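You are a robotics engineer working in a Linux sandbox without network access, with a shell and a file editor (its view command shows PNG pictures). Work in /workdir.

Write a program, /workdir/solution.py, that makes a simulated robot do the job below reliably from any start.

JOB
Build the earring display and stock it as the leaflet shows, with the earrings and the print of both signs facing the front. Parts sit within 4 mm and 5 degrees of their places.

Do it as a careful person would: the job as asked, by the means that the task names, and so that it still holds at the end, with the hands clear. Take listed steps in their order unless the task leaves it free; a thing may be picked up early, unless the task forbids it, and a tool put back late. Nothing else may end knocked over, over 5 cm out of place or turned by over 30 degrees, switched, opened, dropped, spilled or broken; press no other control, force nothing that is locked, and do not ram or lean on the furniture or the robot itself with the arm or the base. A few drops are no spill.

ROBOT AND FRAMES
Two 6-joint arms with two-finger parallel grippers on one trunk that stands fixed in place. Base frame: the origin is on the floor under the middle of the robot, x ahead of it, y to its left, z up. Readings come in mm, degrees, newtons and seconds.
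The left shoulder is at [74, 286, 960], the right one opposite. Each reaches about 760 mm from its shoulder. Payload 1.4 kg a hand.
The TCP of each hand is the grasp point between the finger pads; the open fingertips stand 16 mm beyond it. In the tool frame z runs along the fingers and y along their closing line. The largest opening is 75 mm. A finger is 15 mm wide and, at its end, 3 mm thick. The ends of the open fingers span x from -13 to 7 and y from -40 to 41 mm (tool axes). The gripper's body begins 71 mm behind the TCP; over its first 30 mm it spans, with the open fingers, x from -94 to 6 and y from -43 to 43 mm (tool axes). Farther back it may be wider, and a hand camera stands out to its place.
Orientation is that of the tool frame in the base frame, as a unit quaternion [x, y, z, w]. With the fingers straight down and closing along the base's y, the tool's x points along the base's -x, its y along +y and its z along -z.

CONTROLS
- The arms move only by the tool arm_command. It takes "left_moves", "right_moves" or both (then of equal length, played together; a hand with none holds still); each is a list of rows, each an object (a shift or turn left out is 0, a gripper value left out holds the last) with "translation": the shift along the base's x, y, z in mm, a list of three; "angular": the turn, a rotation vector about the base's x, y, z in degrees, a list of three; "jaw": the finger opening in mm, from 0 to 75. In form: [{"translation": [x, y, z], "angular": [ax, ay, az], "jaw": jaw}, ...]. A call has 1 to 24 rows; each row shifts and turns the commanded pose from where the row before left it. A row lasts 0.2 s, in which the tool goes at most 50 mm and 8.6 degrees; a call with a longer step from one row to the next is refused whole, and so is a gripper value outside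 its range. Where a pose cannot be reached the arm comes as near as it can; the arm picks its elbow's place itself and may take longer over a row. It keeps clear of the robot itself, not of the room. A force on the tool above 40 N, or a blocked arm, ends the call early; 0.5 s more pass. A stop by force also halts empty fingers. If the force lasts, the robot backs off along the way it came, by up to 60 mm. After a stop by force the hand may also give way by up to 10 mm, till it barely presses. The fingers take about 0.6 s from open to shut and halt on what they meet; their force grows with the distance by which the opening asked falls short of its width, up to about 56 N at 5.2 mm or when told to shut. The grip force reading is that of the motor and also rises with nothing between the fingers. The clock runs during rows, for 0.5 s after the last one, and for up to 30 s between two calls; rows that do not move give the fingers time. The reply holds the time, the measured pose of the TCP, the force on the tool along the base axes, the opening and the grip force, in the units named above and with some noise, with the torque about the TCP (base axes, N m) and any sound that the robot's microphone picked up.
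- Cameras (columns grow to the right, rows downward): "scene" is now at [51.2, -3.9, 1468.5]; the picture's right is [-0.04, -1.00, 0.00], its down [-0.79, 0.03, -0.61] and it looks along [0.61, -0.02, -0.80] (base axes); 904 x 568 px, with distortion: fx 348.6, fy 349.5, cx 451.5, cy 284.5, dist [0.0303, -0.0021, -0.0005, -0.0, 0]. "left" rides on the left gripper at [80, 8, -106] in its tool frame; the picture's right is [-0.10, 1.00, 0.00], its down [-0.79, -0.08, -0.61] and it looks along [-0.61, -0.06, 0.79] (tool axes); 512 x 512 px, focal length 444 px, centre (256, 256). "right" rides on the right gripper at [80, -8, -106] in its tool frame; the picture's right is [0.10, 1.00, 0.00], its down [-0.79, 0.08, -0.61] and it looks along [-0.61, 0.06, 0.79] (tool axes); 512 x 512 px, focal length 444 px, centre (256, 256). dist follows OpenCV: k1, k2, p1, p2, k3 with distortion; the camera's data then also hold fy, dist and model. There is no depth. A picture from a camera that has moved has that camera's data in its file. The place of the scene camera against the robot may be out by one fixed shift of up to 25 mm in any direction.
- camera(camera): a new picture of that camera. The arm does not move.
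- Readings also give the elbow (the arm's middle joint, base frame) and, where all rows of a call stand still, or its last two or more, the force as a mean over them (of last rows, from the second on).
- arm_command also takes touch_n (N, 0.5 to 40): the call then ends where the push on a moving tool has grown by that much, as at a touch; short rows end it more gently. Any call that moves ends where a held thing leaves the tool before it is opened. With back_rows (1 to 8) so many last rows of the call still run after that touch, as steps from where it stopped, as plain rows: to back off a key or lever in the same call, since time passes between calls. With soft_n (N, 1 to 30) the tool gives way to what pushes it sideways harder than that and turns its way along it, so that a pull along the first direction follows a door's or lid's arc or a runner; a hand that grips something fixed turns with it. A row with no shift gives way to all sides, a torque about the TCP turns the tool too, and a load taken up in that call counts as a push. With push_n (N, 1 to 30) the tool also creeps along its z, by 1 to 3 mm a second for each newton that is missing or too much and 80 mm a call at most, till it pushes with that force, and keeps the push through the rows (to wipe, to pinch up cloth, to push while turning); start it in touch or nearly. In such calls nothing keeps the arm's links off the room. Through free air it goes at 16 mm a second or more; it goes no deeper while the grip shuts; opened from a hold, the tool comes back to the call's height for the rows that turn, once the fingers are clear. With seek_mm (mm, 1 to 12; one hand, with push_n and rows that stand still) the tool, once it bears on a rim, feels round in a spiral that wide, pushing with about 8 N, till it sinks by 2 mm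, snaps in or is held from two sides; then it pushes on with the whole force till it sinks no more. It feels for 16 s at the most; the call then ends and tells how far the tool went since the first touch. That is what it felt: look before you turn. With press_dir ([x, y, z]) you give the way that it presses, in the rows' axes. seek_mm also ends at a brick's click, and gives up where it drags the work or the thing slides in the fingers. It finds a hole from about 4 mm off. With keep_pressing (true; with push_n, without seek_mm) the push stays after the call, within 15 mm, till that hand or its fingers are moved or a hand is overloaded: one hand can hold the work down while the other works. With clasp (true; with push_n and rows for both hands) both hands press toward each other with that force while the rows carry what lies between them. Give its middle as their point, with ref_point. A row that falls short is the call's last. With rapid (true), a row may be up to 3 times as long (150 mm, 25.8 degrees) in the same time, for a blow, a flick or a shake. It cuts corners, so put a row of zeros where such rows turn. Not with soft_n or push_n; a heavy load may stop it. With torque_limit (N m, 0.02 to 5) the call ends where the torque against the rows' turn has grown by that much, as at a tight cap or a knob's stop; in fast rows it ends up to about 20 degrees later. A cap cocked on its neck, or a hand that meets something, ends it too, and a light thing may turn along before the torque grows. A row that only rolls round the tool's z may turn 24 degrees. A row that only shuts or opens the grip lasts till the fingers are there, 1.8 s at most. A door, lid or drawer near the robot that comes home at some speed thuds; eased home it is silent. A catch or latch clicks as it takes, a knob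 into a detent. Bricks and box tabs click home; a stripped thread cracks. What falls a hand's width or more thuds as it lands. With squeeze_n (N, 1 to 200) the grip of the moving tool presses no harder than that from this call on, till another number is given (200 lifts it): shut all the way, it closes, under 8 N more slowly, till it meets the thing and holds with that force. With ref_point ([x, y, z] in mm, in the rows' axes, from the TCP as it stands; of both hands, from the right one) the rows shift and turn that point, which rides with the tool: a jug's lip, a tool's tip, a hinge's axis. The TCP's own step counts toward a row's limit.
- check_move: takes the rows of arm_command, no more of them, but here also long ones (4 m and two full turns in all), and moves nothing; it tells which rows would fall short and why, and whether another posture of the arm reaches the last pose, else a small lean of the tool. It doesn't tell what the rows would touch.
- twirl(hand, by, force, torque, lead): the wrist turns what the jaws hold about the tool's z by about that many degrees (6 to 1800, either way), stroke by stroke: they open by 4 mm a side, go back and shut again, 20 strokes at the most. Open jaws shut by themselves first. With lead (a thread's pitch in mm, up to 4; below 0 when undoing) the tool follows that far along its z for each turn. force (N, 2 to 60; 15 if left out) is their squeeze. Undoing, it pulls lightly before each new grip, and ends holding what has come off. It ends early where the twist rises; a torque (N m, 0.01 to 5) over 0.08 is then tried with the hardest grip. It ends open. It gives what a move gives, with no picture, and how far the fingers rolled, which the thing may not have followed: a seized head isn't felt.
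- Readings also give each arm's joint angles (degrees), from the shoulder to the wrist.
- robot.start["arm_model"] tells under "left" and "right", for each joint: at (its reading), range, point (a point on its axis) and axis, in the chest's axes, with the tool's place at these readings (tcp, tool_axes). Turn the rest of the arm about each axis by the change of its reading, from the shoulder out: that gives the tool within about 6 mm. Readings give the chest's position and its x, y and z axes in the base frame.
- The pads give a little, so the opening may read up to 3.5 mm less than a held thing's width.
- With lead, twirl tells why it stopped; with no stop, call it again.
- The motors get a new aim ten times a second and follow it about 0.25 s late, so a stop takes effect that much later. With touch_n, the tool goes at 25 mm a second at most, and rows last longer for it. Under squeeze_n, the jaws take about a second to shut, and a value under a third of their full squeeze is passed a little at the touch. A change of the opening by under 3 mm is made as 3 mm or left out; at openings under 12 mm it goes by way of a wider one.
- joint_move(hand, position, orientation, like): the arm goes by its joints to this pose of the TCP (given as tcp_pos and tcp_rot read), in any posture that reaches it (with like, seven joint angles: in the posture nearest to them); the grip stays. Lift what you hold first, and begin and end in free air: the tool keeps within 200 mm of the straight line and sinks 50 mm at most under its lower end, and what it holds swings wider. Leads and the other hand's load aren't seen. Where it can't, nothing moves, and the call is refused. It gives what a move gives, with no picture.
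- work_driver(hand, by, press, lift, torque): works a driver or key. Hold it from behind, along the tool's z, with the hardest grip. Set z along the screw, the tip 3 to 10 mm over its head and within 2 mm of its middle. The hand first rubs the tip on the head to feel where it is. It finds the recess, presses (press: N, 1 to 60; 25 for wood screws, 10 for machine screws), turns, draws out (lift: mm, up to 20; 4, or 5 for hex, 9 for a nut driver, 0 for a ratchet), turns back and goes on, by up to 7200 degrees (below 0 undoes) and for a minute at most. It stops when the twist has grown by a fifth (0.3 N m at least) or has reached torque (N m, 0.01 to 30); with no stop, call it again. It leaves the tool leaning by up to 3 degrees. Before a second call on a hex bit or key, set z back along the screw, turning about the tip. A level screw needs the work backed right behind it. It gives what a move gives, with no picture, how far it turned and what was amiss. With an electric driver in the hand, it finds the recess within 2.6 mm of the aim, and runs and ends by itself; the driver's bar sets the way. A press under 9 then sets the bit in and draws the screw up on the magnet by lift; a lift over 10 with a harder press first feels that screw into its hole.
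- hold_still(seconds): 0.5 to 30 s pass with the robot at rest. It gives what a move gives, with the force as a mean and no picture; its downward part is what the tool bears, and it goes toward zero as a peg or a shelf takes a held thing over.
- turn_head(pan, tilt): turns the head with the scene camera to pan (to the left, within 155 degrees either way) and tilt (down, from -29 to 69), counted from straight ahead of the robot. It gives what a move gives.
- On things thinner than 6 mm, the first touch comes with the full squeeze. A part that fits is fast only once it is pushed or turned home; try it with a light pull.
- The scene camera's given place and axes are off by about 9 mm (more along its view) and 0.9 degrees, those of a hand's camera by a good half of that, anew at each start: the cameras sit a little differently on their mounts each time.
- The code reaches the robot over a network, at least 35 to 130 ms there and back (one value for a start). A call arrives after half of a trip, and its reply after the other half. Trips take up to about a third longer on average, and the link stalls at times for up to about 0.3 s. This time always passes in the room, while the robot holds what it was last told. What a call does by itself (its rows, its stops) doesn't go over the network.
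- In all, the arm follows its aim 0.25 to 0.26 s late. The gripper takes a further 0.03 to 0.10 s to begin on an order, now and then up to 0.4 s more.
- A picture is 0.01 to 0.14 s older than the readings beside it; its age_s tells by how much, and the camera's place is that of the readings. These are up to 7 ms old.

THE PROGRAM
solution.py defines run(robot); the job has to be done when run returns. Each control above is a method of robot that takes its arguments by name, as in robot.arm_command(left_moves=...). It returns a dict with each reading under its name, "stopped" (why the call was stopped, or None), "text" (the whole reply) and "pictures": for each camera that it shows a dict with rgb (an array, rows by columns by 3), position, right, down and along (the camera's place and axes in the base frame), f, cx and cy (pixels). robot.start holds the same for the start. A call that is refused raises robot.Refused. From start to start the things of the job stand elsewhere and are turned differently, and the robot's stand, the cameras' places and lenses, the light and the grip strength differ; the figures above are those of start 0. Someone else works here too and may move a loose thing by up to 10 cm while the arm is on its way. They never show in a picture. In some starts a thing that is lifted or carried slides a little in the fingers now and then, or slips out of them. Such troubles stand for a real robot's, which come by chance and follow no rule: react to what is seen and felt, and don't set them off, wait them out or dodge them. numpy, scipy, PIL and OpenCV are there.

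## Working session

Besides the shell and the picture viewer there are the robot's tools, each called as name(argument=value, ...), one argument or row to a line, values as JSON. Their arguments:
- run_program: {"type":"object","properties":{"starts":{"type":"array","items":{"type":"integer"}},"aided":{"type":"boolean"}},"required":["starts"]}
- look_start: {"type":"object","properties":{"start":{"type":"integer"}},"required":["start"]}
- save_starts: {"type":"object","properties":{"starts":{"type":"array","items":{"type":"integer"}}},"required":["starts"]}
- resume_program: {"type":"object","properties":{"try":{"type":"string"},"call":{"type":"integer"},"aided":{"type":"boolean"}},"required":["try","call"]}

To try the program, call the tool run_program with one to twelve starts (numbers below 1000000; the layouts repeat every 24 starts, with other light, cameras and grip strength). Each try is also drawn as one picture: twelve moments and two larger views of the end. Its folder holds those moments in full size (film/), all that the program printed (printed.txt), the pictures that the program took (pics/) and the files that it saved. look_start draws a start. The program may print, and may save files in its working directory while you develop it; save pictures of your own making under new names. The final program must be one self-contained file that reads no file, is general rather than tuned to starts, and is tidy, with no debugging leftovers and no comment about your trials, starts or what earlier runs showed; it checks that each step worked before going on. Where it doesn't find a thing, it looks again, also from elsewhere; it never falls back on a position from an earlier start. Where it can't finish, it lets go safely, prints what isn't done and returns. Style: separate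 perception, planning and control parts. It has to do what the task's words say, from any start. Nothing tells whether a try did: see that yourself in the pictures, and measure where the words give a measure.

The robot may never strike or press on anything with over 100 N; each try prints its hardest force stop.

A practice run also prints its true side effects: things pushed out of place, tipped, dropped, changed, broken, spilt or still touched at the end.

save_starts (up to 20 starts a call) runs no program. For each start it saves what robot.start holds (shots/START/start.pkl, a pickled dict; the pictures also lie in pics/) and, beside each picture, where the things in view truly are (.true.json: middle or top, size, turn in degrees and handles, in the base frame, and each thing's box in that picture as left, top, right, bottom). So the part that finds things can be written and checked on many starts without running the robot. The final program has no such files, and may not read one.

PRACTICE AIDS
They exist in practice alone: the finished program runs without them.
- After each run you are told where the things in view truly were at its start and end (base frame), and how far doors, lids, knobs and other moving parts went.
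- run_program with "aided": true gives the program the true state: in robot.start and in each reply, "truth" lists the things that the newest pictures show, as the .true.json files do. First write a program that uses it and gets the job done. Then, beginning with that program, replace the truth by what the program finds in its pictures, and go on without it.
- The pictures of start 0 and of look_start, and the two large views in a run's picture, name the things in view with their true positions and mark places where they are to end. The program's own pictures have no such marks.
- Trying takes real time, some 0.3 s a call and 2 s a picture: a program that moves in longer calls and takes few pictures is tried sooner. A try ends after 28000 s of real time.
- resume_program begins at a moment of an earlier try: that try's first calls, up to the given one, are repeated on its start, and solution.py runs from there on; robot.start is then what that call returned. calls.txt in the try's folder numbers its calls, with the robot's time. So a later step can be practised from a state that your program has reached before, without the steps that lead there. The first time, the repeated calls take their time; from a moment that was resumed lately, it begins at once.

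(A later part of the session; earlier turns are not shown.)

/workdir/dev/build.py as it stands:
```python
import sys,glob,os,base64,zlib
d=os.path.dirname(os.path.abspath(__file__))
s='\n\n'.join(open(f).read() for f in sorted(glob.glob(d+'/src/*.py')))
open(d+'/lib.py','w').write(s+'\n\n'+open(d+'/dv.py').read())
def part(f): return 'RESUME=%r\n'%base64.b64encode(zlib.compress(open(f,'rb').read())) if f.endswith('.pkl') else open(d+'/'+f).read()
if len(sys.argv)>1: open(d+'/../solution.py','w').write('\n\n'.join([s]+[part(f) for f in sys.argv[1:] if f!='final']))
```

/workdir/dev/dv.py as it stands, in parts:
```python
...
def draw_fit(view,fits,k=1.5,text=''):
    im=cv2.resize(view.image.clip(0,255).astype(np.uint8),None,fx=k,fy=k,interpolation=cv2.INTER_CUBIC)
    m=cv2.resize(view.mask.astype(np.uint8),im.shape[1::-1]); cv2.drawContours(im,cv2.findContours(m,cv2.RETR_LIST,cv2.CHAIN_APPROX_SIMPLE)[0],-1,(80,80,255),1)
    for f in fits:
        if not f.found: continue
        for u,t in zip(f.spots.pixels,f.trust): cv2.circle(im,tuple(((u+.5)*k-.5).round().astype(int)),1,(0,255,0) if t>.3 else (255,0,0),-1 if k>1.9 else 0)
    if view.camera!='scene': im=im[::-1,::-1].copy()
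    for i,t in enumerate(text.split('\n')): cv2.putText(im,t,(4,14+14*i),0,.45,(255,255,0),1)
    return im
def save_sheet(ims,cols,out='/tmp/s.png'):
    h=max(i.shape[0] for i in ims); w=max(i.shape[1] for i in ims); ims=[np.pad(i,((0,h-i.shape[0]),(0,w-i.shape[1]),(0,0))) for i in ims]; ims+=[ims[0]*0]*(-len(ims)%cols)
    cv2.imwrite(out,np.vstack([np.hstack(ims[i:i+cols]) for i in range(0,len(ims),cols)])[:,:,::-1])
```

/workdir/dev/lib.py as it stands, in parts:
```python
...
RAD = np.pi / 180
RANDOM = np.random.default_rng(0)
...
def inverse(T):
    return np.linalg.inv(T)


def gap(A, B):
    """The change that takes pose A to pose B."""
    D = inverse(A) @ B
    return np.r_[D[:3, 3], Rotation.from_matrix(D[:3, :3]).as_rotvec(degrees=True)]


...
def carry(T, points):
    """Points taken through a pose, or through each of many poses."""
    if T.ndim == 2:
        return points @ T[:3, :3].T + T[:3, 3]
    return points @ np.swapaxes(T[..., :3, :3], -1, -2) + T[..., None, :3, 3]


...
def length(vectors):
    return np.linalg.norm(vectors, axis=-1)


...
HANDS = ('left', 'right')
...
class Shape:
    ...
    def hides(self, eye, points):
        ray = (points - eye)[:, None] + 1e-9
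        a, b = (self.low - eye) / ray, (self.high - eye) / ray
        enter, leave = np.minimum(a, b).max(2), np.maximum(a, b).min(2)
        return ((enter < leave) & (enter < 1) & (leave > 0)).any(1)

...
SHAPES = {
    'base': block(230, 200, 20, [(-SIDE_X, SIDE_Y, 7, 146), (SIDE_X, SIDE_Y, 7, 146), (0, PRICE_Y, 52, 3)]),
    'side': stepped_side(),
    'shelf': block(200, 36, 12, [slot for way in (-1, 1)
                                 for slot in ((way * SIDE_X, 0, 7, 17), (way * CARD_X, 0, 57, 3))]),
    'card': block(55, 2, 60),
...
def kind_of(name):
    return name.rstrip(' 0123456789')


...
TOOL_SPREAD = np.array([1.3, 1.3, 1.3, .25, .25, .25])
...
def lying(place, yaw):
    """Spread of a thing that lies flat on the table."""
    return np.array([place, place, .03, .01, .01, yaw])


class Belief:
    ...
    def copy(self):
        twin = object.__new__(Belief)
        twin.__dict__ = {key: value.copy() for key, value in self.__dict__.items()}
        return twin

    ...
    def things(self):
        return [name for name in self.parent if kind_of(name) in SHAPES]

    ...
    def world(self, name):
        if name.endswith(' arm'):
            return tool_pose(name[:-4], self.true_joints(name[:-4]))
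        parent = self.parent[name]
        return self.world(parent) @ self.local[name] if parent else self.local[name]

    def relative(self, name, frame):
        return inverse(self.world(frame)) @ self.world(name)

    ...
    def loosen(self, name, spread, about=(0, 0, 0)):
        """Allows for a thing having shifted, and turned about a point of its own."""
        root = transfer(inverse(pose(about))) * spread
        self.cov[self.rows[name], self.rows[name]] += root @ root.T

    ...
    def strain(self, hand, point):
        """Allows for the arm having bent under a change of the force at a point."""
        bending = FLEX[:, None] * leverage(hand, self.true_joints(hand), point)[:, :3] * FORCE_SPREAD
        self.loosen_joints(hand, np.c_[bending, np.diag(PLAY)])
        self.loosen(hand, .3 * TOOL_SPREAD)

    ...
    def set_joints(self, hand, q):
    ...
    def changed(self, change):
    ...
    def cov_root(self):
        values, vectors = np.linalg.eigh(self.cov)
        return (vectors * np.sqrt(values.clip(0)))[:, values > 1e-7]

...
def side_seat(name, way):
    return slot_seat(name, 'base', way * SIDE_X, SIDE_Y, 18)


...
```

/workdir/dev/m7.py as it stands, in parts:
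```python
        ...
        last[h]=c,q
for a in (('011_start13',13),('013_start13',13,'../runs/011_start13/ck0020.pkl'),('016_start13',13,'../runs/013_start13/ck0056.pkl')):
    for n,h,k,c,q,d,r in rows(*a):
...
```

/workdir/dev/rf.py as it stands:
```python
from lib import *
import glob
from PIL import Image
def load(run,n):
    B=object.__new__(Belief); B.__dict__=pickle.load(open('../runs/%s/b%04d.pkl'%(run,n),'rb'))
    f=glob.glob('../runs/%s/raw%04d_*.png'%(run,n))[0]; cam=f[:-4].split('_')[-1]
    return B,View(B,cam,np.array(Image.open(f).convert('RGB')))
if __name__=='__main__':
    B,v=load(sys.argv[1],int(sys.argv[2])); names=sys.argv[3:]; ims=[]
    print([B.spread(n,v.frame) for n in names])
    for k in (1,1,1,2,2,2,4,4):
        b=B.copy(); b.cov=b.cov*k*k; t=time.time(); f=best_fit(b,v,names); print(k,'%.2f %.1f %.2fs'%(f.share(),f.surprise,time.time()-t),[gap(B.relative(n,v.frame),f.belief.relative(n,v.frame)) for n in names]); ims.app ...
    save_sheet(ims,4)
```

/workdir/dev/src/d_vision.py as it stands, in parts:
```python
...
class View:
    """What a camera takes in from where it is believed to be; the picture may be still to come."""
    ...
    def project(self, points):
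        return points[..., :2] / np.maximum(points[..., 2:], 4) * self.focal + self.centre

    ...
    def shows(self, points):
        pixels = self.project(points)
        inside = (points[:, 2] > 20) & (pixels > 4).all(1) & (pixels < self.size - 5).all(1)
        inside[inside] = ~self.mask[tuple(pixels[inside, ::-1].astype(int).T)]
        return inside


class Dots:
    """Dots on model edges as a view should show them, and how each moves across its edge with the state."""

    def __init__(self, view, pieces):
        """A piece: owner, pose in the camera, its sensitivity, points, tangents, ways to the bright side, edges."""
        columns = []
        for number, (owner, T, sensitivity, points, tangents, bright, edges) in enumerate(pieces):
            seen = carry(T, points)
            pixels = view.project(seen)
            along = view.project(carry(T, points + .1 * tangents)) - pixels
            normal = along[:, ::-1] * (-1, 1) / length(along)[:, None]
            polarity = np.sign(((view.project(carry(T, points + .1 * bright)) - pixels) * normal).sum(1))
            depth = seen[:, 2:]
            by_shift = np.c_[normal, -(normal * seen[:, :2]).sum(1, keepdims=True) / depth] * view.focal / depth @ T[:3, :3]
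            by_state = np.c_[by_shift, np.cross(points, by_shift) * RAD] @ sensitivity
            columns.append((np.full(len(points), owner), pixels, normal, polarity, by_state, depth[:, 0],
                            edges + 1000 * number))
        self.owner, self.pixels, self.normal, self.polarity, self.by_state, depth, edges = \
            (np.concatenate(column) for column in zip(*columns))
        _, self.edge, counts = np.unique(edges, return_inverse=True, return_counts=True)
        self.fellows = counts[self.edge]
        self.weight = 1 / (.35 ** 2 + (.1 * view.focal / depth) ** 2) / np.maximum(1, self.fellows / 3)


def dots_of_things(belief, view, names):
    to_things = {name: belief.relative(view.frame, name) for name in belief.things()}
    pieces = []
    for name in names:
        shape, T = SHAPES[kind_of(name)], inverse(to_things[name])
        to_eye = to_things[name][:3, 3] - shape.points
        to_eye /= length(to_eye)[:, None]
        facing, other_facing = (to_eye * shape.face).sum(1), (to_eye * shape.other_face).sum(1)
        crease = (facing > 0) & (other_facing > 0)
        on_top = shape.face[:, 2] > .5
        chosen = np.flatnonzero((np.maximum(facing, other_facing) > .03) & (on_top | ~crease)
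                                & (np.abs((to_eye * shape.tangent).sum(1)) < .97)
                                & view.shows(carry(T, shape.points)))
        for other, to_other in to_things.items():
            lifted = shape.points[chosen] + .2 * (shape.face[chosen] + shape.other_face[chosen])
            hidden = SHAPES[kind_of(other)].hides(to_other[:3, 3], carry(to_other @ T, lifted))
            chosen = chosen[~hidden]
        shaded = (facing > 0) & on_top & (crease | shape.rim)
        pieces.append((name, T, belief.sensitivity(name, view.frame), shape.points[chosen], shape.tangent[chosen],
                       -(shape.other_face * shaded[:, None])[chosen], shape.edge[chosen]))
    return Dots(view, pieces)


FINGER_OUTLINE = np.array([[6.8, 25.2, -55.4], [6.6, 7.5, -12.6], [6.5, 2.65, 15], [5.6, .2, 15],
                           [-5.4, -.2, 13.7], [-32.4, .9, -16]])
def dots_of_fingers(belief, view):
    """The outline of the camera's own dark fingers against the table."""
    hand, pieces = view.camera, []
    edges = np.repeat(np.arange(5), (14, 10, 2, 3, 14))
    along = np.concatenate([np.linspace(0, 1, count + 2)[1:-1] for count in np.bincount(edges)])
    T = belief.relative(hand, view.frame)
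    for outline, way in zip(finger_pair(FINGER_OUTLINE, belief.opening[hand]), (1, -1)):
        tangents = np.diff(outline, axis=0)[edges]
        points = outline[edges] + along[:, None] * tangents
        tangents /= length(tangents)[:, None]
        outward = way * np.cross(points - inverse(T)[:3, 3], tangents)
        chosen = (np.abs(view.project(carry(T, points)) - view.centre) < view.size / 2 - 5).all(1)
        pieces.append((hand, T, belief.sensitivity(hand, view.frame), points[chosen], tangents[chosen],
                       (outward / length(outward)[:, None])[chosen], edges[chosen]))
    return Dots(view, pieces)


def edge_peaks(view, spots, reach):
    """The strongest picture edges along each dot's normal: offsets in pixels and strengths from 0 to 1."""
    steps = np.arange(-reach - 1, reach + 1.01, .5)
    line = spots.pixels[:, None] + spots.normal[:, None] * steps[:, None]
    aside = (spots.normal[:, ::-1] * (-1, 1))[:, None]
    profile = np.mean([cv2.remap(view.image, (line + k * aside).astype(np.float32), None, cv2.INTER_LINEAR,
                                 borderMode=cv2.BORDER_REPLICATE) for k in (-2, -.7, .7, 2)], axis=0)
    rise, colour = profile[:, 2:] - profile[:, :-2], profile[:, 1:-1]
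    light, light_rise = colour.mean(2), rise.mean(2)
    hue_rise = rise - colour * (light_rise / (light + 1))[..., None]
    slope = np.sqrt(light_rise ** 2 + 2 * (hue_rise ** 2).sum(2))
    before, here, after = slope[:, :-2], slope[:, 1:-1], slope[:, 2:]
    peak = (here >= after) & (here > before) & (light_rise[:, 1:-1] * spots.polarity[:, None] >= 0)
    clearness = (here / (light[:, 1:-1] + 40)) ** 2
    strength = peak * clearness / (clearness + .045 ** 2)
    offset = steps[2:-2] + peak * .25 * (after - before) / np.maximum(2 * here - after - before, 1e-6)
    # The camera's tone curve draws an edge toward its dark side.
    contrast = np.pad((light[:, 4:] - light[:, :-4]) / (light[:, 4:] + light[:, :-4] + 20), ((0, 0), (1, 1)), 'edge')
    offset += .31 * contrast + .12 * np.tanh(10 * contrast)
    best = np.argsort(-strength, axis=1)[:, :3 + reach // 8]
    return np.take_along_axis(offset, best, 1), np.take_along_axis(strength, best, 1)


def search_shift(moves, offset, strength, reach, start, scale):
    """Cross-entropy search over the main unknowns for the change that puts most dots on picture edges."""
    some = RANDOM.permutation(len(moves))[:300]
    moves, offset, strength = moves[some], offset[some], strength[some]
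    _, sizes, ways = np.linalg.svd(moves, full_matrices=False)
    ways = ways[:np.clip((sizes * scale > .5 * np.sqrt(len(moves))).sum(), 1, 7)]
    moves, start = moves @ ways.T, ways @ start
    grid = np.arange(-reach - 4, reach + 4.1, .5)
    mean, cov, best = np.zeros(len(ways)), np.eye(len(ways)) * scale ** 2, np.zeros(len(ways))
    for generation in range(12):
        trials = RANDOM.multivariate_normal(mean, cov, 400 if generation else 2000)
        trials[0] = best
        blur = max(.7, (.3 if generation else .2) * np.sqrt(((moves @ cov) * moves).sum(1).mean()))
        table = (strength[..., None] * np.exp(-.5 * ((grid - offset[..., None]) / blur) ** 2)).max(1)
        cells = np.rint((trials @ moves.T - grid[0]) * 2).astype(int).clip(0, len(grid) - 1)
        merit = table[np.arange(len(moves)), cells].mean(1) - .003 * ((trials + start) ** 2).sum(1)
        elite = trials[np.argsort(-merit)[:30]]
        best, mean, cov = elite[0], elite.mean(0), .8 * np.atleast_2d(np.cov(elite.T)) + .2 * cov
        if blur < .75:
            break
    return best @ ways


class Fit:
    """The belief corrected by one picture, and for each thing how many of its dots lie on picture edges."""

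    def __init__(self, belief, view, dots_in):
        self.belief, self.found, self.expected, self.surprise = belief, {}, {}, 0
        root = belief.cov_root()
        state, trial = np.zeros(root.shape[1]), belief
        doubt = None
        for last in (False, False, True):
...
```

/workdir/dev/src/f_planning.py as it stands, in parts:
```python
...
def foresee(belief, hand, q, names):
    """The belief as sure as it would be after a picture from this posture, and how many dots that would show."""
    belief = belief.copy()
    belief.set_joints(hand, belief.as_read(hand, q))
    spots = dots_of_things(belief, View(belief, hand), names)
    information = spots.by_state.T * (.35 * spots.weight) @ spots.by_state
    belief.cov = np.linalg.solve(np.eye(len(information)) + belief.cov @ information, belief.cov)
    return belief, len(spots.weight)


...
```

View /tmp/s.png

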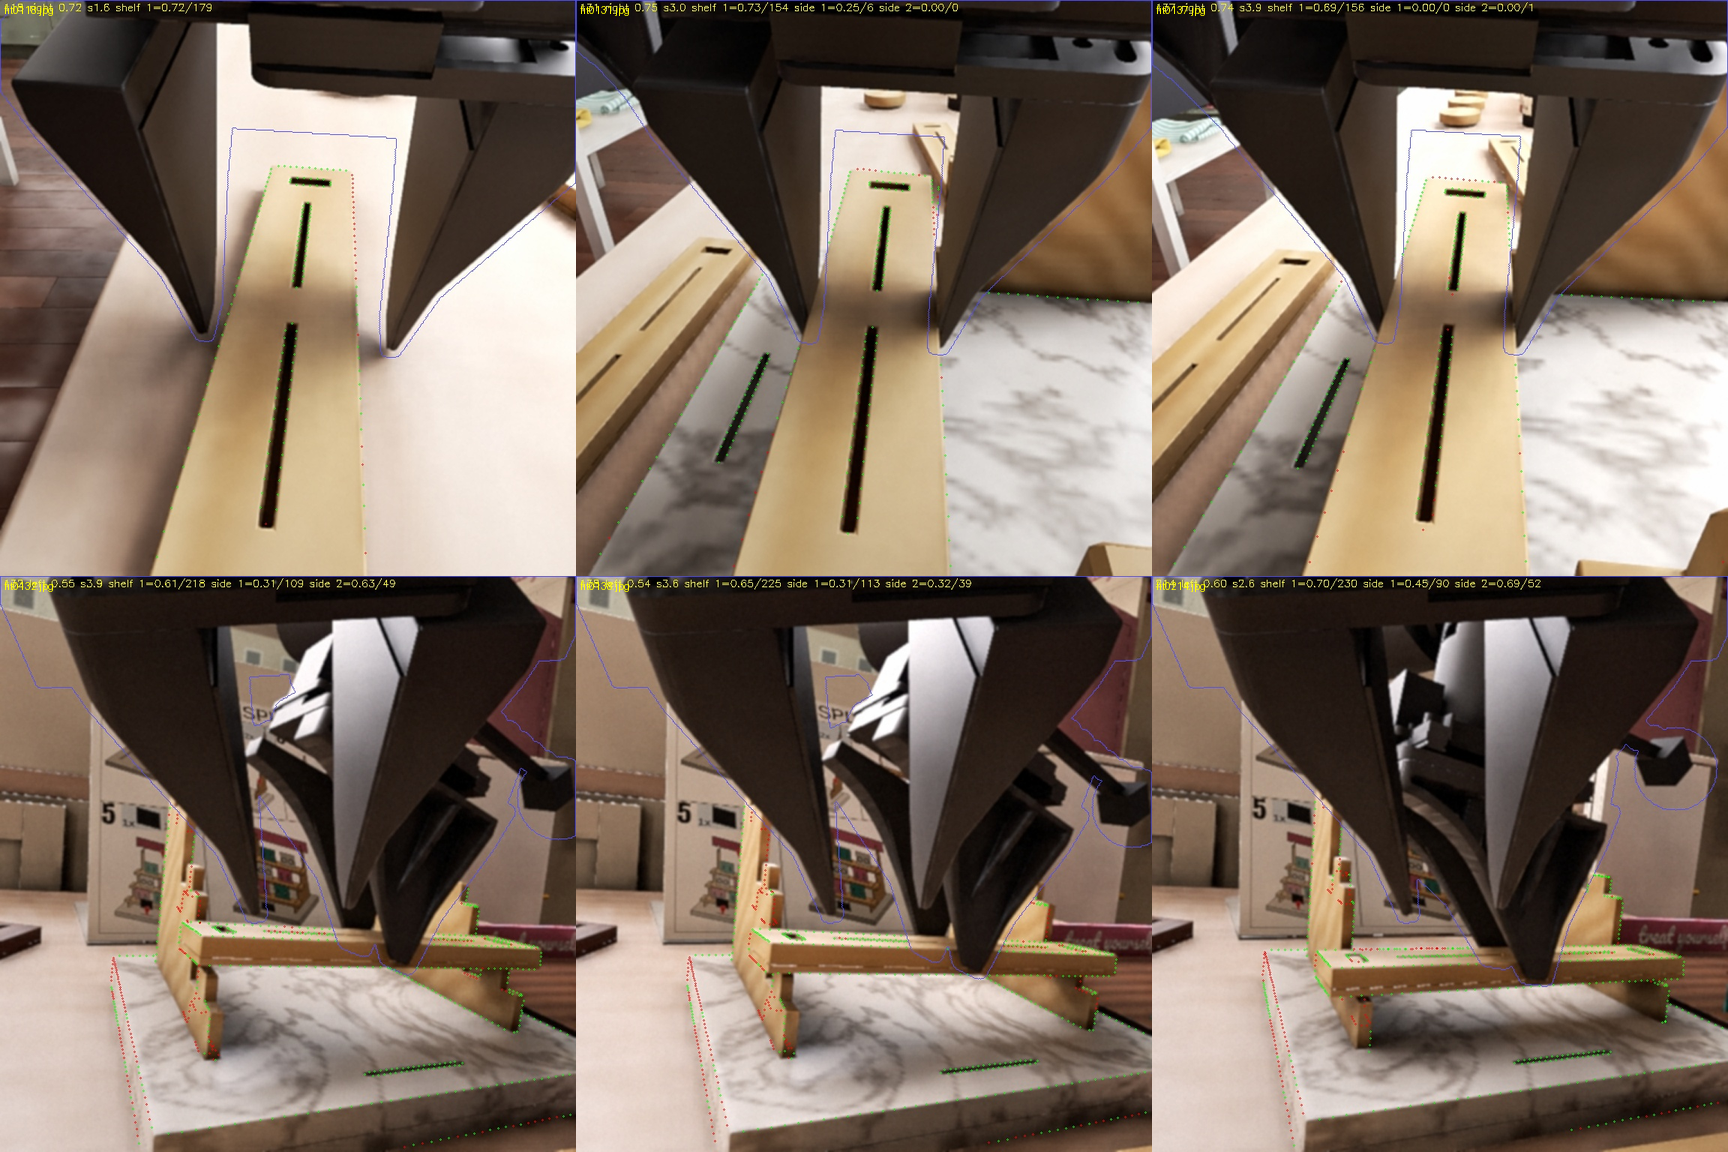

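```bash
cd /workdir/dev; cp src/d_vision.py /tmp/d_old.py; python3 - <<'E'
p='src/d_vision.py'; s=open(p).read()
a=s.index('class Dots:'); b=s.index('FINGER_OUTLINE =')
s=s[:a]+'''class Dots:
    """Dots on model edges as some views should show them, and how each moves across its edge with the state."""

    def __init__(self, pieces):
        """A piece: view, owner, pose in the camera, its sensitivity, points, tangents, ways to the bright side, edges."""
        columns = []
        for number, (view, owner, T, sensitivity, points, tangents, bright, edges) in enumerate(pieces):
            seen = carry(T, points)
            pixels = view.project(seen)
            along = view.project(carry(T, points + .1 * tangents)) - pixels
            normal = along[:, ::-1] * (-1, 1) / length(along)[:, None]
            polarity = np.sign(((view.project(carry(T, points + .1 * bright)) - pixels) * normal).sum(1))
            scale = view.focal / seen[:, 2:]
            by_shift = np.c_[normal, -(normal * seen[:, :2]).sum(1) / seen[:, 2]] * scale @ T[:3, :3]
            by_state = np.c_[by_shift, np.cross(points, by_shift) * RAD] @ sensitivity
            columns.append((np.full(len(points), view.camera), np.full(len(points), owner), pixels, normal, polarity,
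                            by_state, scale[:, 0], edges + 1000 * number))
        self.views = list(dict.fromkeys(piece[0] for piece in pieces))
        self.camera, self.owner, self.pixels, self.normal, self.polarity, self.by_state, scale, edges = \\
            (np.concatenate(column) for column in zip(*columns))
        _, self.edge, counts = np.unique(edges, return_inverse=True, return_counts=True)
        self.fellows = counts[self.edge]
        self.vote = np.minimum(1, np.sqrt(4 / self.fellows))
        self.weight = 1 / (.35 ** 2 + (.1 * scale) ** 2) / np.maximum(1, self.fellows / 3)

    def peaks(self, reach):
        shown = [(view, self.camera == view.camera) for view in self.views]
        found = [edge_peaks(view.image, self.pixels[own], self.normal[own], self.polarity[own], reach)
                 for view, own in shown if own.any()]
        return [np.concatenate(column) for column in zip(*found)]


def dots_of_things(belief, views, names):
    pieces = []
    for view in views:
        to_things = {name: belief.relative(view.frame, name) for name in belief.things()}
        for name in names:
            shape, T = SHAPES[kind_of(name)], inverse(to_things[name])
            to_eye = to_things[name][:3, 3] - shape.points
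            to_eye /= length(to_eye)[:, None]
            facing, other_facing = (to_eye * shape.face).sum(1), (to_eye * shape.other_face).sum(1)
            crease = (facing > 0) & (other_facing > 0)
            on_top = shape.face[:, 2] > .5
            chosen = np.flatnonzero((np.maximum(facing, other_facing) > .03) & (on_top | ~crease)
                                    & (np.abs((to_eye * shape.tangent).sum(1)) < .97)
                                    & view.shows(carry(T, shape.points)))
            for other, to_other in to_things.items():
                lifted = shape.points[chosen] + .2 * (shape.face[chosen] + shape.other_face[chosen])
                hidden = SHAPES[kind_of(other)].hides(to_other[:3, 3], carry(to_other @ T, lifted))
                chosen = chosen[~hidden]
            shaded = (facing > 0) & on_top & (crease | shape.rim)
            pieces.append((view, name, T, belief.sensitivity(name, view.frame), shape.points[chosen],
                           shape.tangent[chosen], -(shape.other_face * shaded[:, None])[chosen], shape.edge[chosen]))
    return Dots(pieces)


'''+s[b:]
s=s.replace("pieces.append((hand, T,","pieces.append((view, hand, T,").replace("    return Dots(view, pieces)","    return Dots(pieces)")
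s=s.replace("def edge_peaks(view, spots, reach):","def edge_peaks(image, pixels, normal, polarity, reach):").replace("spots.pixels[:, None] + spots.normal[:, None] * steps","pixels[:, None] + normal[:, None] * steps").replace("(spots.normal[:, ::-1] * (-1, 1))[:, None]","(normal[:, ::-1] * (-1, 1))[:, None]").replace("cv2.remap(view.image,","cv2.remap(image,").replace("* spots.polarity[:, None]","* polarity[:, None]")
a=s.index('def search_shift(')
s=s[:a]+'''def search_change(moves, spots, offset, strength, beam=120):
    """The change of state that puts most dots on picture edges.

    A beam search: one dot after another is paired with each picture edge near it, or with none.
    Each pairing narrows the guess, and guesses are ranked by how well all dots could still fit.
    """
    some = np.argsort(RANDOM.exponential(size=len(moves)) / spots.vote)[:220]
    moves, offset, strength = moves[some], offset[some].astype(np.float32), strength[some].astype(np.float32)
    _, sizes, ways = np.linalg.svd(moves, full_matrices=False)
    ways = ways[:np.clip((sizes > .15 * np.sqrt(len(moves))).sum(), 1, 16)]
    moves = (moves @ ways.T).astype(np.float32)
    pairs = (moves[:, :, None] * moves[:, None]).reshape(len(moves), -1)
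    mean, cov = np.zeros((1, len(ways)), np.float32), np.eye(len(ways), dtype=np.float32)[None]
    # A dot is a good one to pair if its neighbours on the same edge see picture edges at the same offsets.
    alike = np.exp(-.5 * (offset[:, None, :, None] - offset[None, :, None]) ** 2 / 2) * strength[None, :, None]
    fellows = spots.edge[some][:, None] == spots.edge[some]
    backing = strength * (alike.max(3) * fellows[..., None]).sum(1) / (1 + fellows.sum(1))[:, None]
    fresh = np.ones(len(moves))
    for _ in range(2 * len(ways) + 4):
        variance = cov.reshape(len(cov), -1) @ pairs.T
        appeal = np.sqrt(variance[:20].mean(0)) * backing.max(1) * fresh
        k = appeal.argmax()
        if variance[:20, k].mean() < .5:
            break
        fresh[fellows[k]] *= .5
        fresh[k] = 0
        spread = variance[:, k] + .5
        gain = cov @ moves[k] / spread[:, None]
        miss = offset[k] - (mean @ moves[k])[:, None]
        guess, peak = np.nonzero((miss ** 2 < 12 * spread[:, None]) & (strength[k] > .15) & (spread[:, None] > 1.2))
        narrowed = cov - gain[:, :, None] * gain[:, None] * spread[:, None, None]
        mean = np.concatenate([mean, mean[guess] + gain[guess] * miss[guess, peak][:, None]])
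        cov = np.concatenate([cov, narrowed[guess]])
        variance = (cov.reshape(len(cov), -1) @ pairs.T).clip(0)[..., None] + 1
        fit = strength * np.exp(-.5 * (offset - (mean @ moves.T)[..., None]) ** 2 / variance) / variance ** .25
        merit = fit.max(2).mean(1) - .002 * (mean ** 2).sum(1)
        best = np.argsort(-merit)[:beam]
        mean, cov = mean[best], cov[best]
    return mean[0] @ ways


class Fit:
    """The belief corrected by pictures, and for each thing how many of its dots lie on picture edges."""

    def __init__(self, belief, dots_in):
        self.belief, self.found, self.expected, self.surprise = belief, {}, {}, 0
        root = belief.cov_root()
        state, trial = np.zeros(root.shape[1]), belief
        for narrowing in (1, .15, 0):
            spots = dots_in(trial)
            if len(spots.owner) < 6:
                return
            moves = spots.by_state @ root
            doubt = narrowing * np.percentile(length(moves), 80)
            offset, strength = spots.peaks(int(np.clip(3 + 3 * doubt, 4, 120)))
            step = narrowing * search_change(narrowing * moves, spots, offset, strength) if doubt > .8 else 0 * state
            for blur in (1.5, 1, .7, .7):
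                miss = offset - (moves @ step)[:, None]
                trust = strength * np.exp(-.5 * (miss / blur) ** 2)
                miss, trust = miss[np.arange(len(miss)), trust.argmax(1)], trust.max(1)
                # An edge that shows only here and there is more likely chance.
                weight = spots.weight * trust * np.minimum(1, 2 * np.bincount(spots.edge, trust)[spots.edge] / spots.fellows)
                information = moves.T * weight @ moves + np.eye(len(state))
                step = step + np.linalg.solve(information, moves.T @ (weight * miss) - state - step)
            state = state + step
            trial = belief.changed(root @ state)
        trial.cov = root @ np.linalg.solve(information, root.T)
        self.belief, self.spots, self.trust, self.surprise = trial, spots, trust, length(state)
        for name in set(spots.owner):
            votes = spots.vote * (spots.owner == name)
            self.found[name], self.expected[name] = votes @ trust, votes.sum()

    def share(self, name=None):
        """The part of the expected dots that was found, of one thing or of all."""
        names = [name] if name else self.found
        return sum(self.found.get(n, 0) for n in names) / (2 + sum(self.expected.get(n, 0) for n in names))

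    def merit(self):
        shares = [self.share(name) for name in self.found if self.expected[name] > 12]
        return (2 * self.share() + min(shares, default=self.share())) / 3


def best_fit(belief, views, names, loose=()):
    """Fits the named things; if they match poorly, the loose poses are given more and more freedom."""
    best = None
    for freedom in (0, 1, 2.5, 0, 2.5):
        trial = belief.copy()
        for name in loose:
            trial.loosen(name, freedom * (lying(1.5, .6) if belief.parent[name] == 'table' else TOOL_SPREAD))
        fit = Fit(trial, lambda guess: dots_of_things(guess, views, names))
        if best is None or fit.merit() > best.merit() + .03:
            best = fit
        if best.merit() > .64:
            break
    return best
'''
open(p,'w').write(s)
p='src/f_planning.py'; s=open(p).read()
s=s.replace("dots_of_things(belief, View(belief, hand), names)","dots_of_things(belief, [View(belief, hand)], names)")
open(p,'w').write(s)
s=open('dv.py').read()
s=s.replace("for u,t in zip(f.spots.pixels,f.trust):","for u,t in zip(f.spots.pixels[f.spots.camera==view.camera],f.trust[f.spots.camera==view.camera]):")
open('dv.py','w').write(s)
E
python3 build.py; cat > t2.py <<'E'
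from rf import *
import importlib.util
src=open('/tmp/d_old.py').read(); a=src.index('def search_shift'); b=src.index('class Fit'); import lib; exec(src[a:b],lib.__dict__)
beam=lib.search_change
def ce(moves,spots,offset,strength): return lib.search_shift(moves,offset,strength,int(np.abs(offset).max())+1,np.zeros(moves.shape[1]),1.)
rng=np.random.default_rng(0)
def pair(run,n):
    B,v1=load(run,n); _,v2=load(run,n+1); return B,[v1,v2]
B,V=pair('016_start13',76); names=['side 1','base','side 2']; ref=best_fit(B,V,names,{'left','side 1'}); print('ref',ref.merit()); R=ref.belief
seat=side_seat('side 1',-1)
for k in (1,2,4):
  for nm,fn in (('ce',ce),('beam',beam)):
    lib.search_change=fn; ok=0; t=time.time(); rng=np.random.default_rng(k)
    for i in range(12):
        b=R.copy()
        for _ in range(k*k): b.strain('left',b.world('side 1')[:3,3])
        b.loosen('side 1',k*np.array([.1,.4,.4,1.5,.1,.1]),inverse(b.local['side 1'])[:3,3]); b.loosen('side 2',[0,0,0,0,k,0])
        root=b.cov_root(); b=b.changed(root@rng.normal(size=root.shape[1])); f=Fit(b,lambda g:dots_of_things(g,V,names))
        e=max(length(seat.miss(f.belief,s)-seat.miss(R,s)) for s in(-1,1)); ok+=e<1.2
    print(k,nm,ok,'%.2fs'%((time.time()-t)/12))
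lib.search_change=beam; ims=[]
for n in (79,82,85):
    B,V=pair('016_start13',n); b=R.copy()
    for h in HANDS: b.set_joints(h,B.read[h])
    b.strain('left',b.world('side 1')[:3,3]); b.loosen('side 1',np.array([.1,.4,.4,1.5,.1,.1]),inverse(b.local['side 1'])[:3,3])
    f=best_fit(b,V,names,{'left','side 1'}); print(n,'%.2f'%f.merit(),seat.miss(f.belief,-1),seat.miss(f.belief,1),gap(R.local['side 1'],f.belief.local['side 1'])); R=f.belief; ims+=[draw_fit(v,[f],1) for v in V]
save_sheet(ims,3)
E
python3 t2.py
```

```text
ref 0.6922595149863983
1 ce 11 0.07s
1 beam 10 0.11s
2 ce 11 0.09s
2 beam 10 0.15s
4 ce 6 0.12s
4 beam 8 0.22s
79 0.54 [ 3.79 -2.08  9.54] [ 3.52 -1.29 18.37] [-0.24 -6.33 -5.2  -4.21  0.   -0.29]
82 0.64 [-0.06 -7.48 10.43] [-0.14 -7.36 15.08] [-0.06 -5.52 -1.59 -5.15 -0.06  0.01]
85 0.66 [  7.02 -13.74  15.67] [  6.93 -10.01  11.84] [ 0.03 -0.99  0.85 -0.78  0.01  0.2 ]
```

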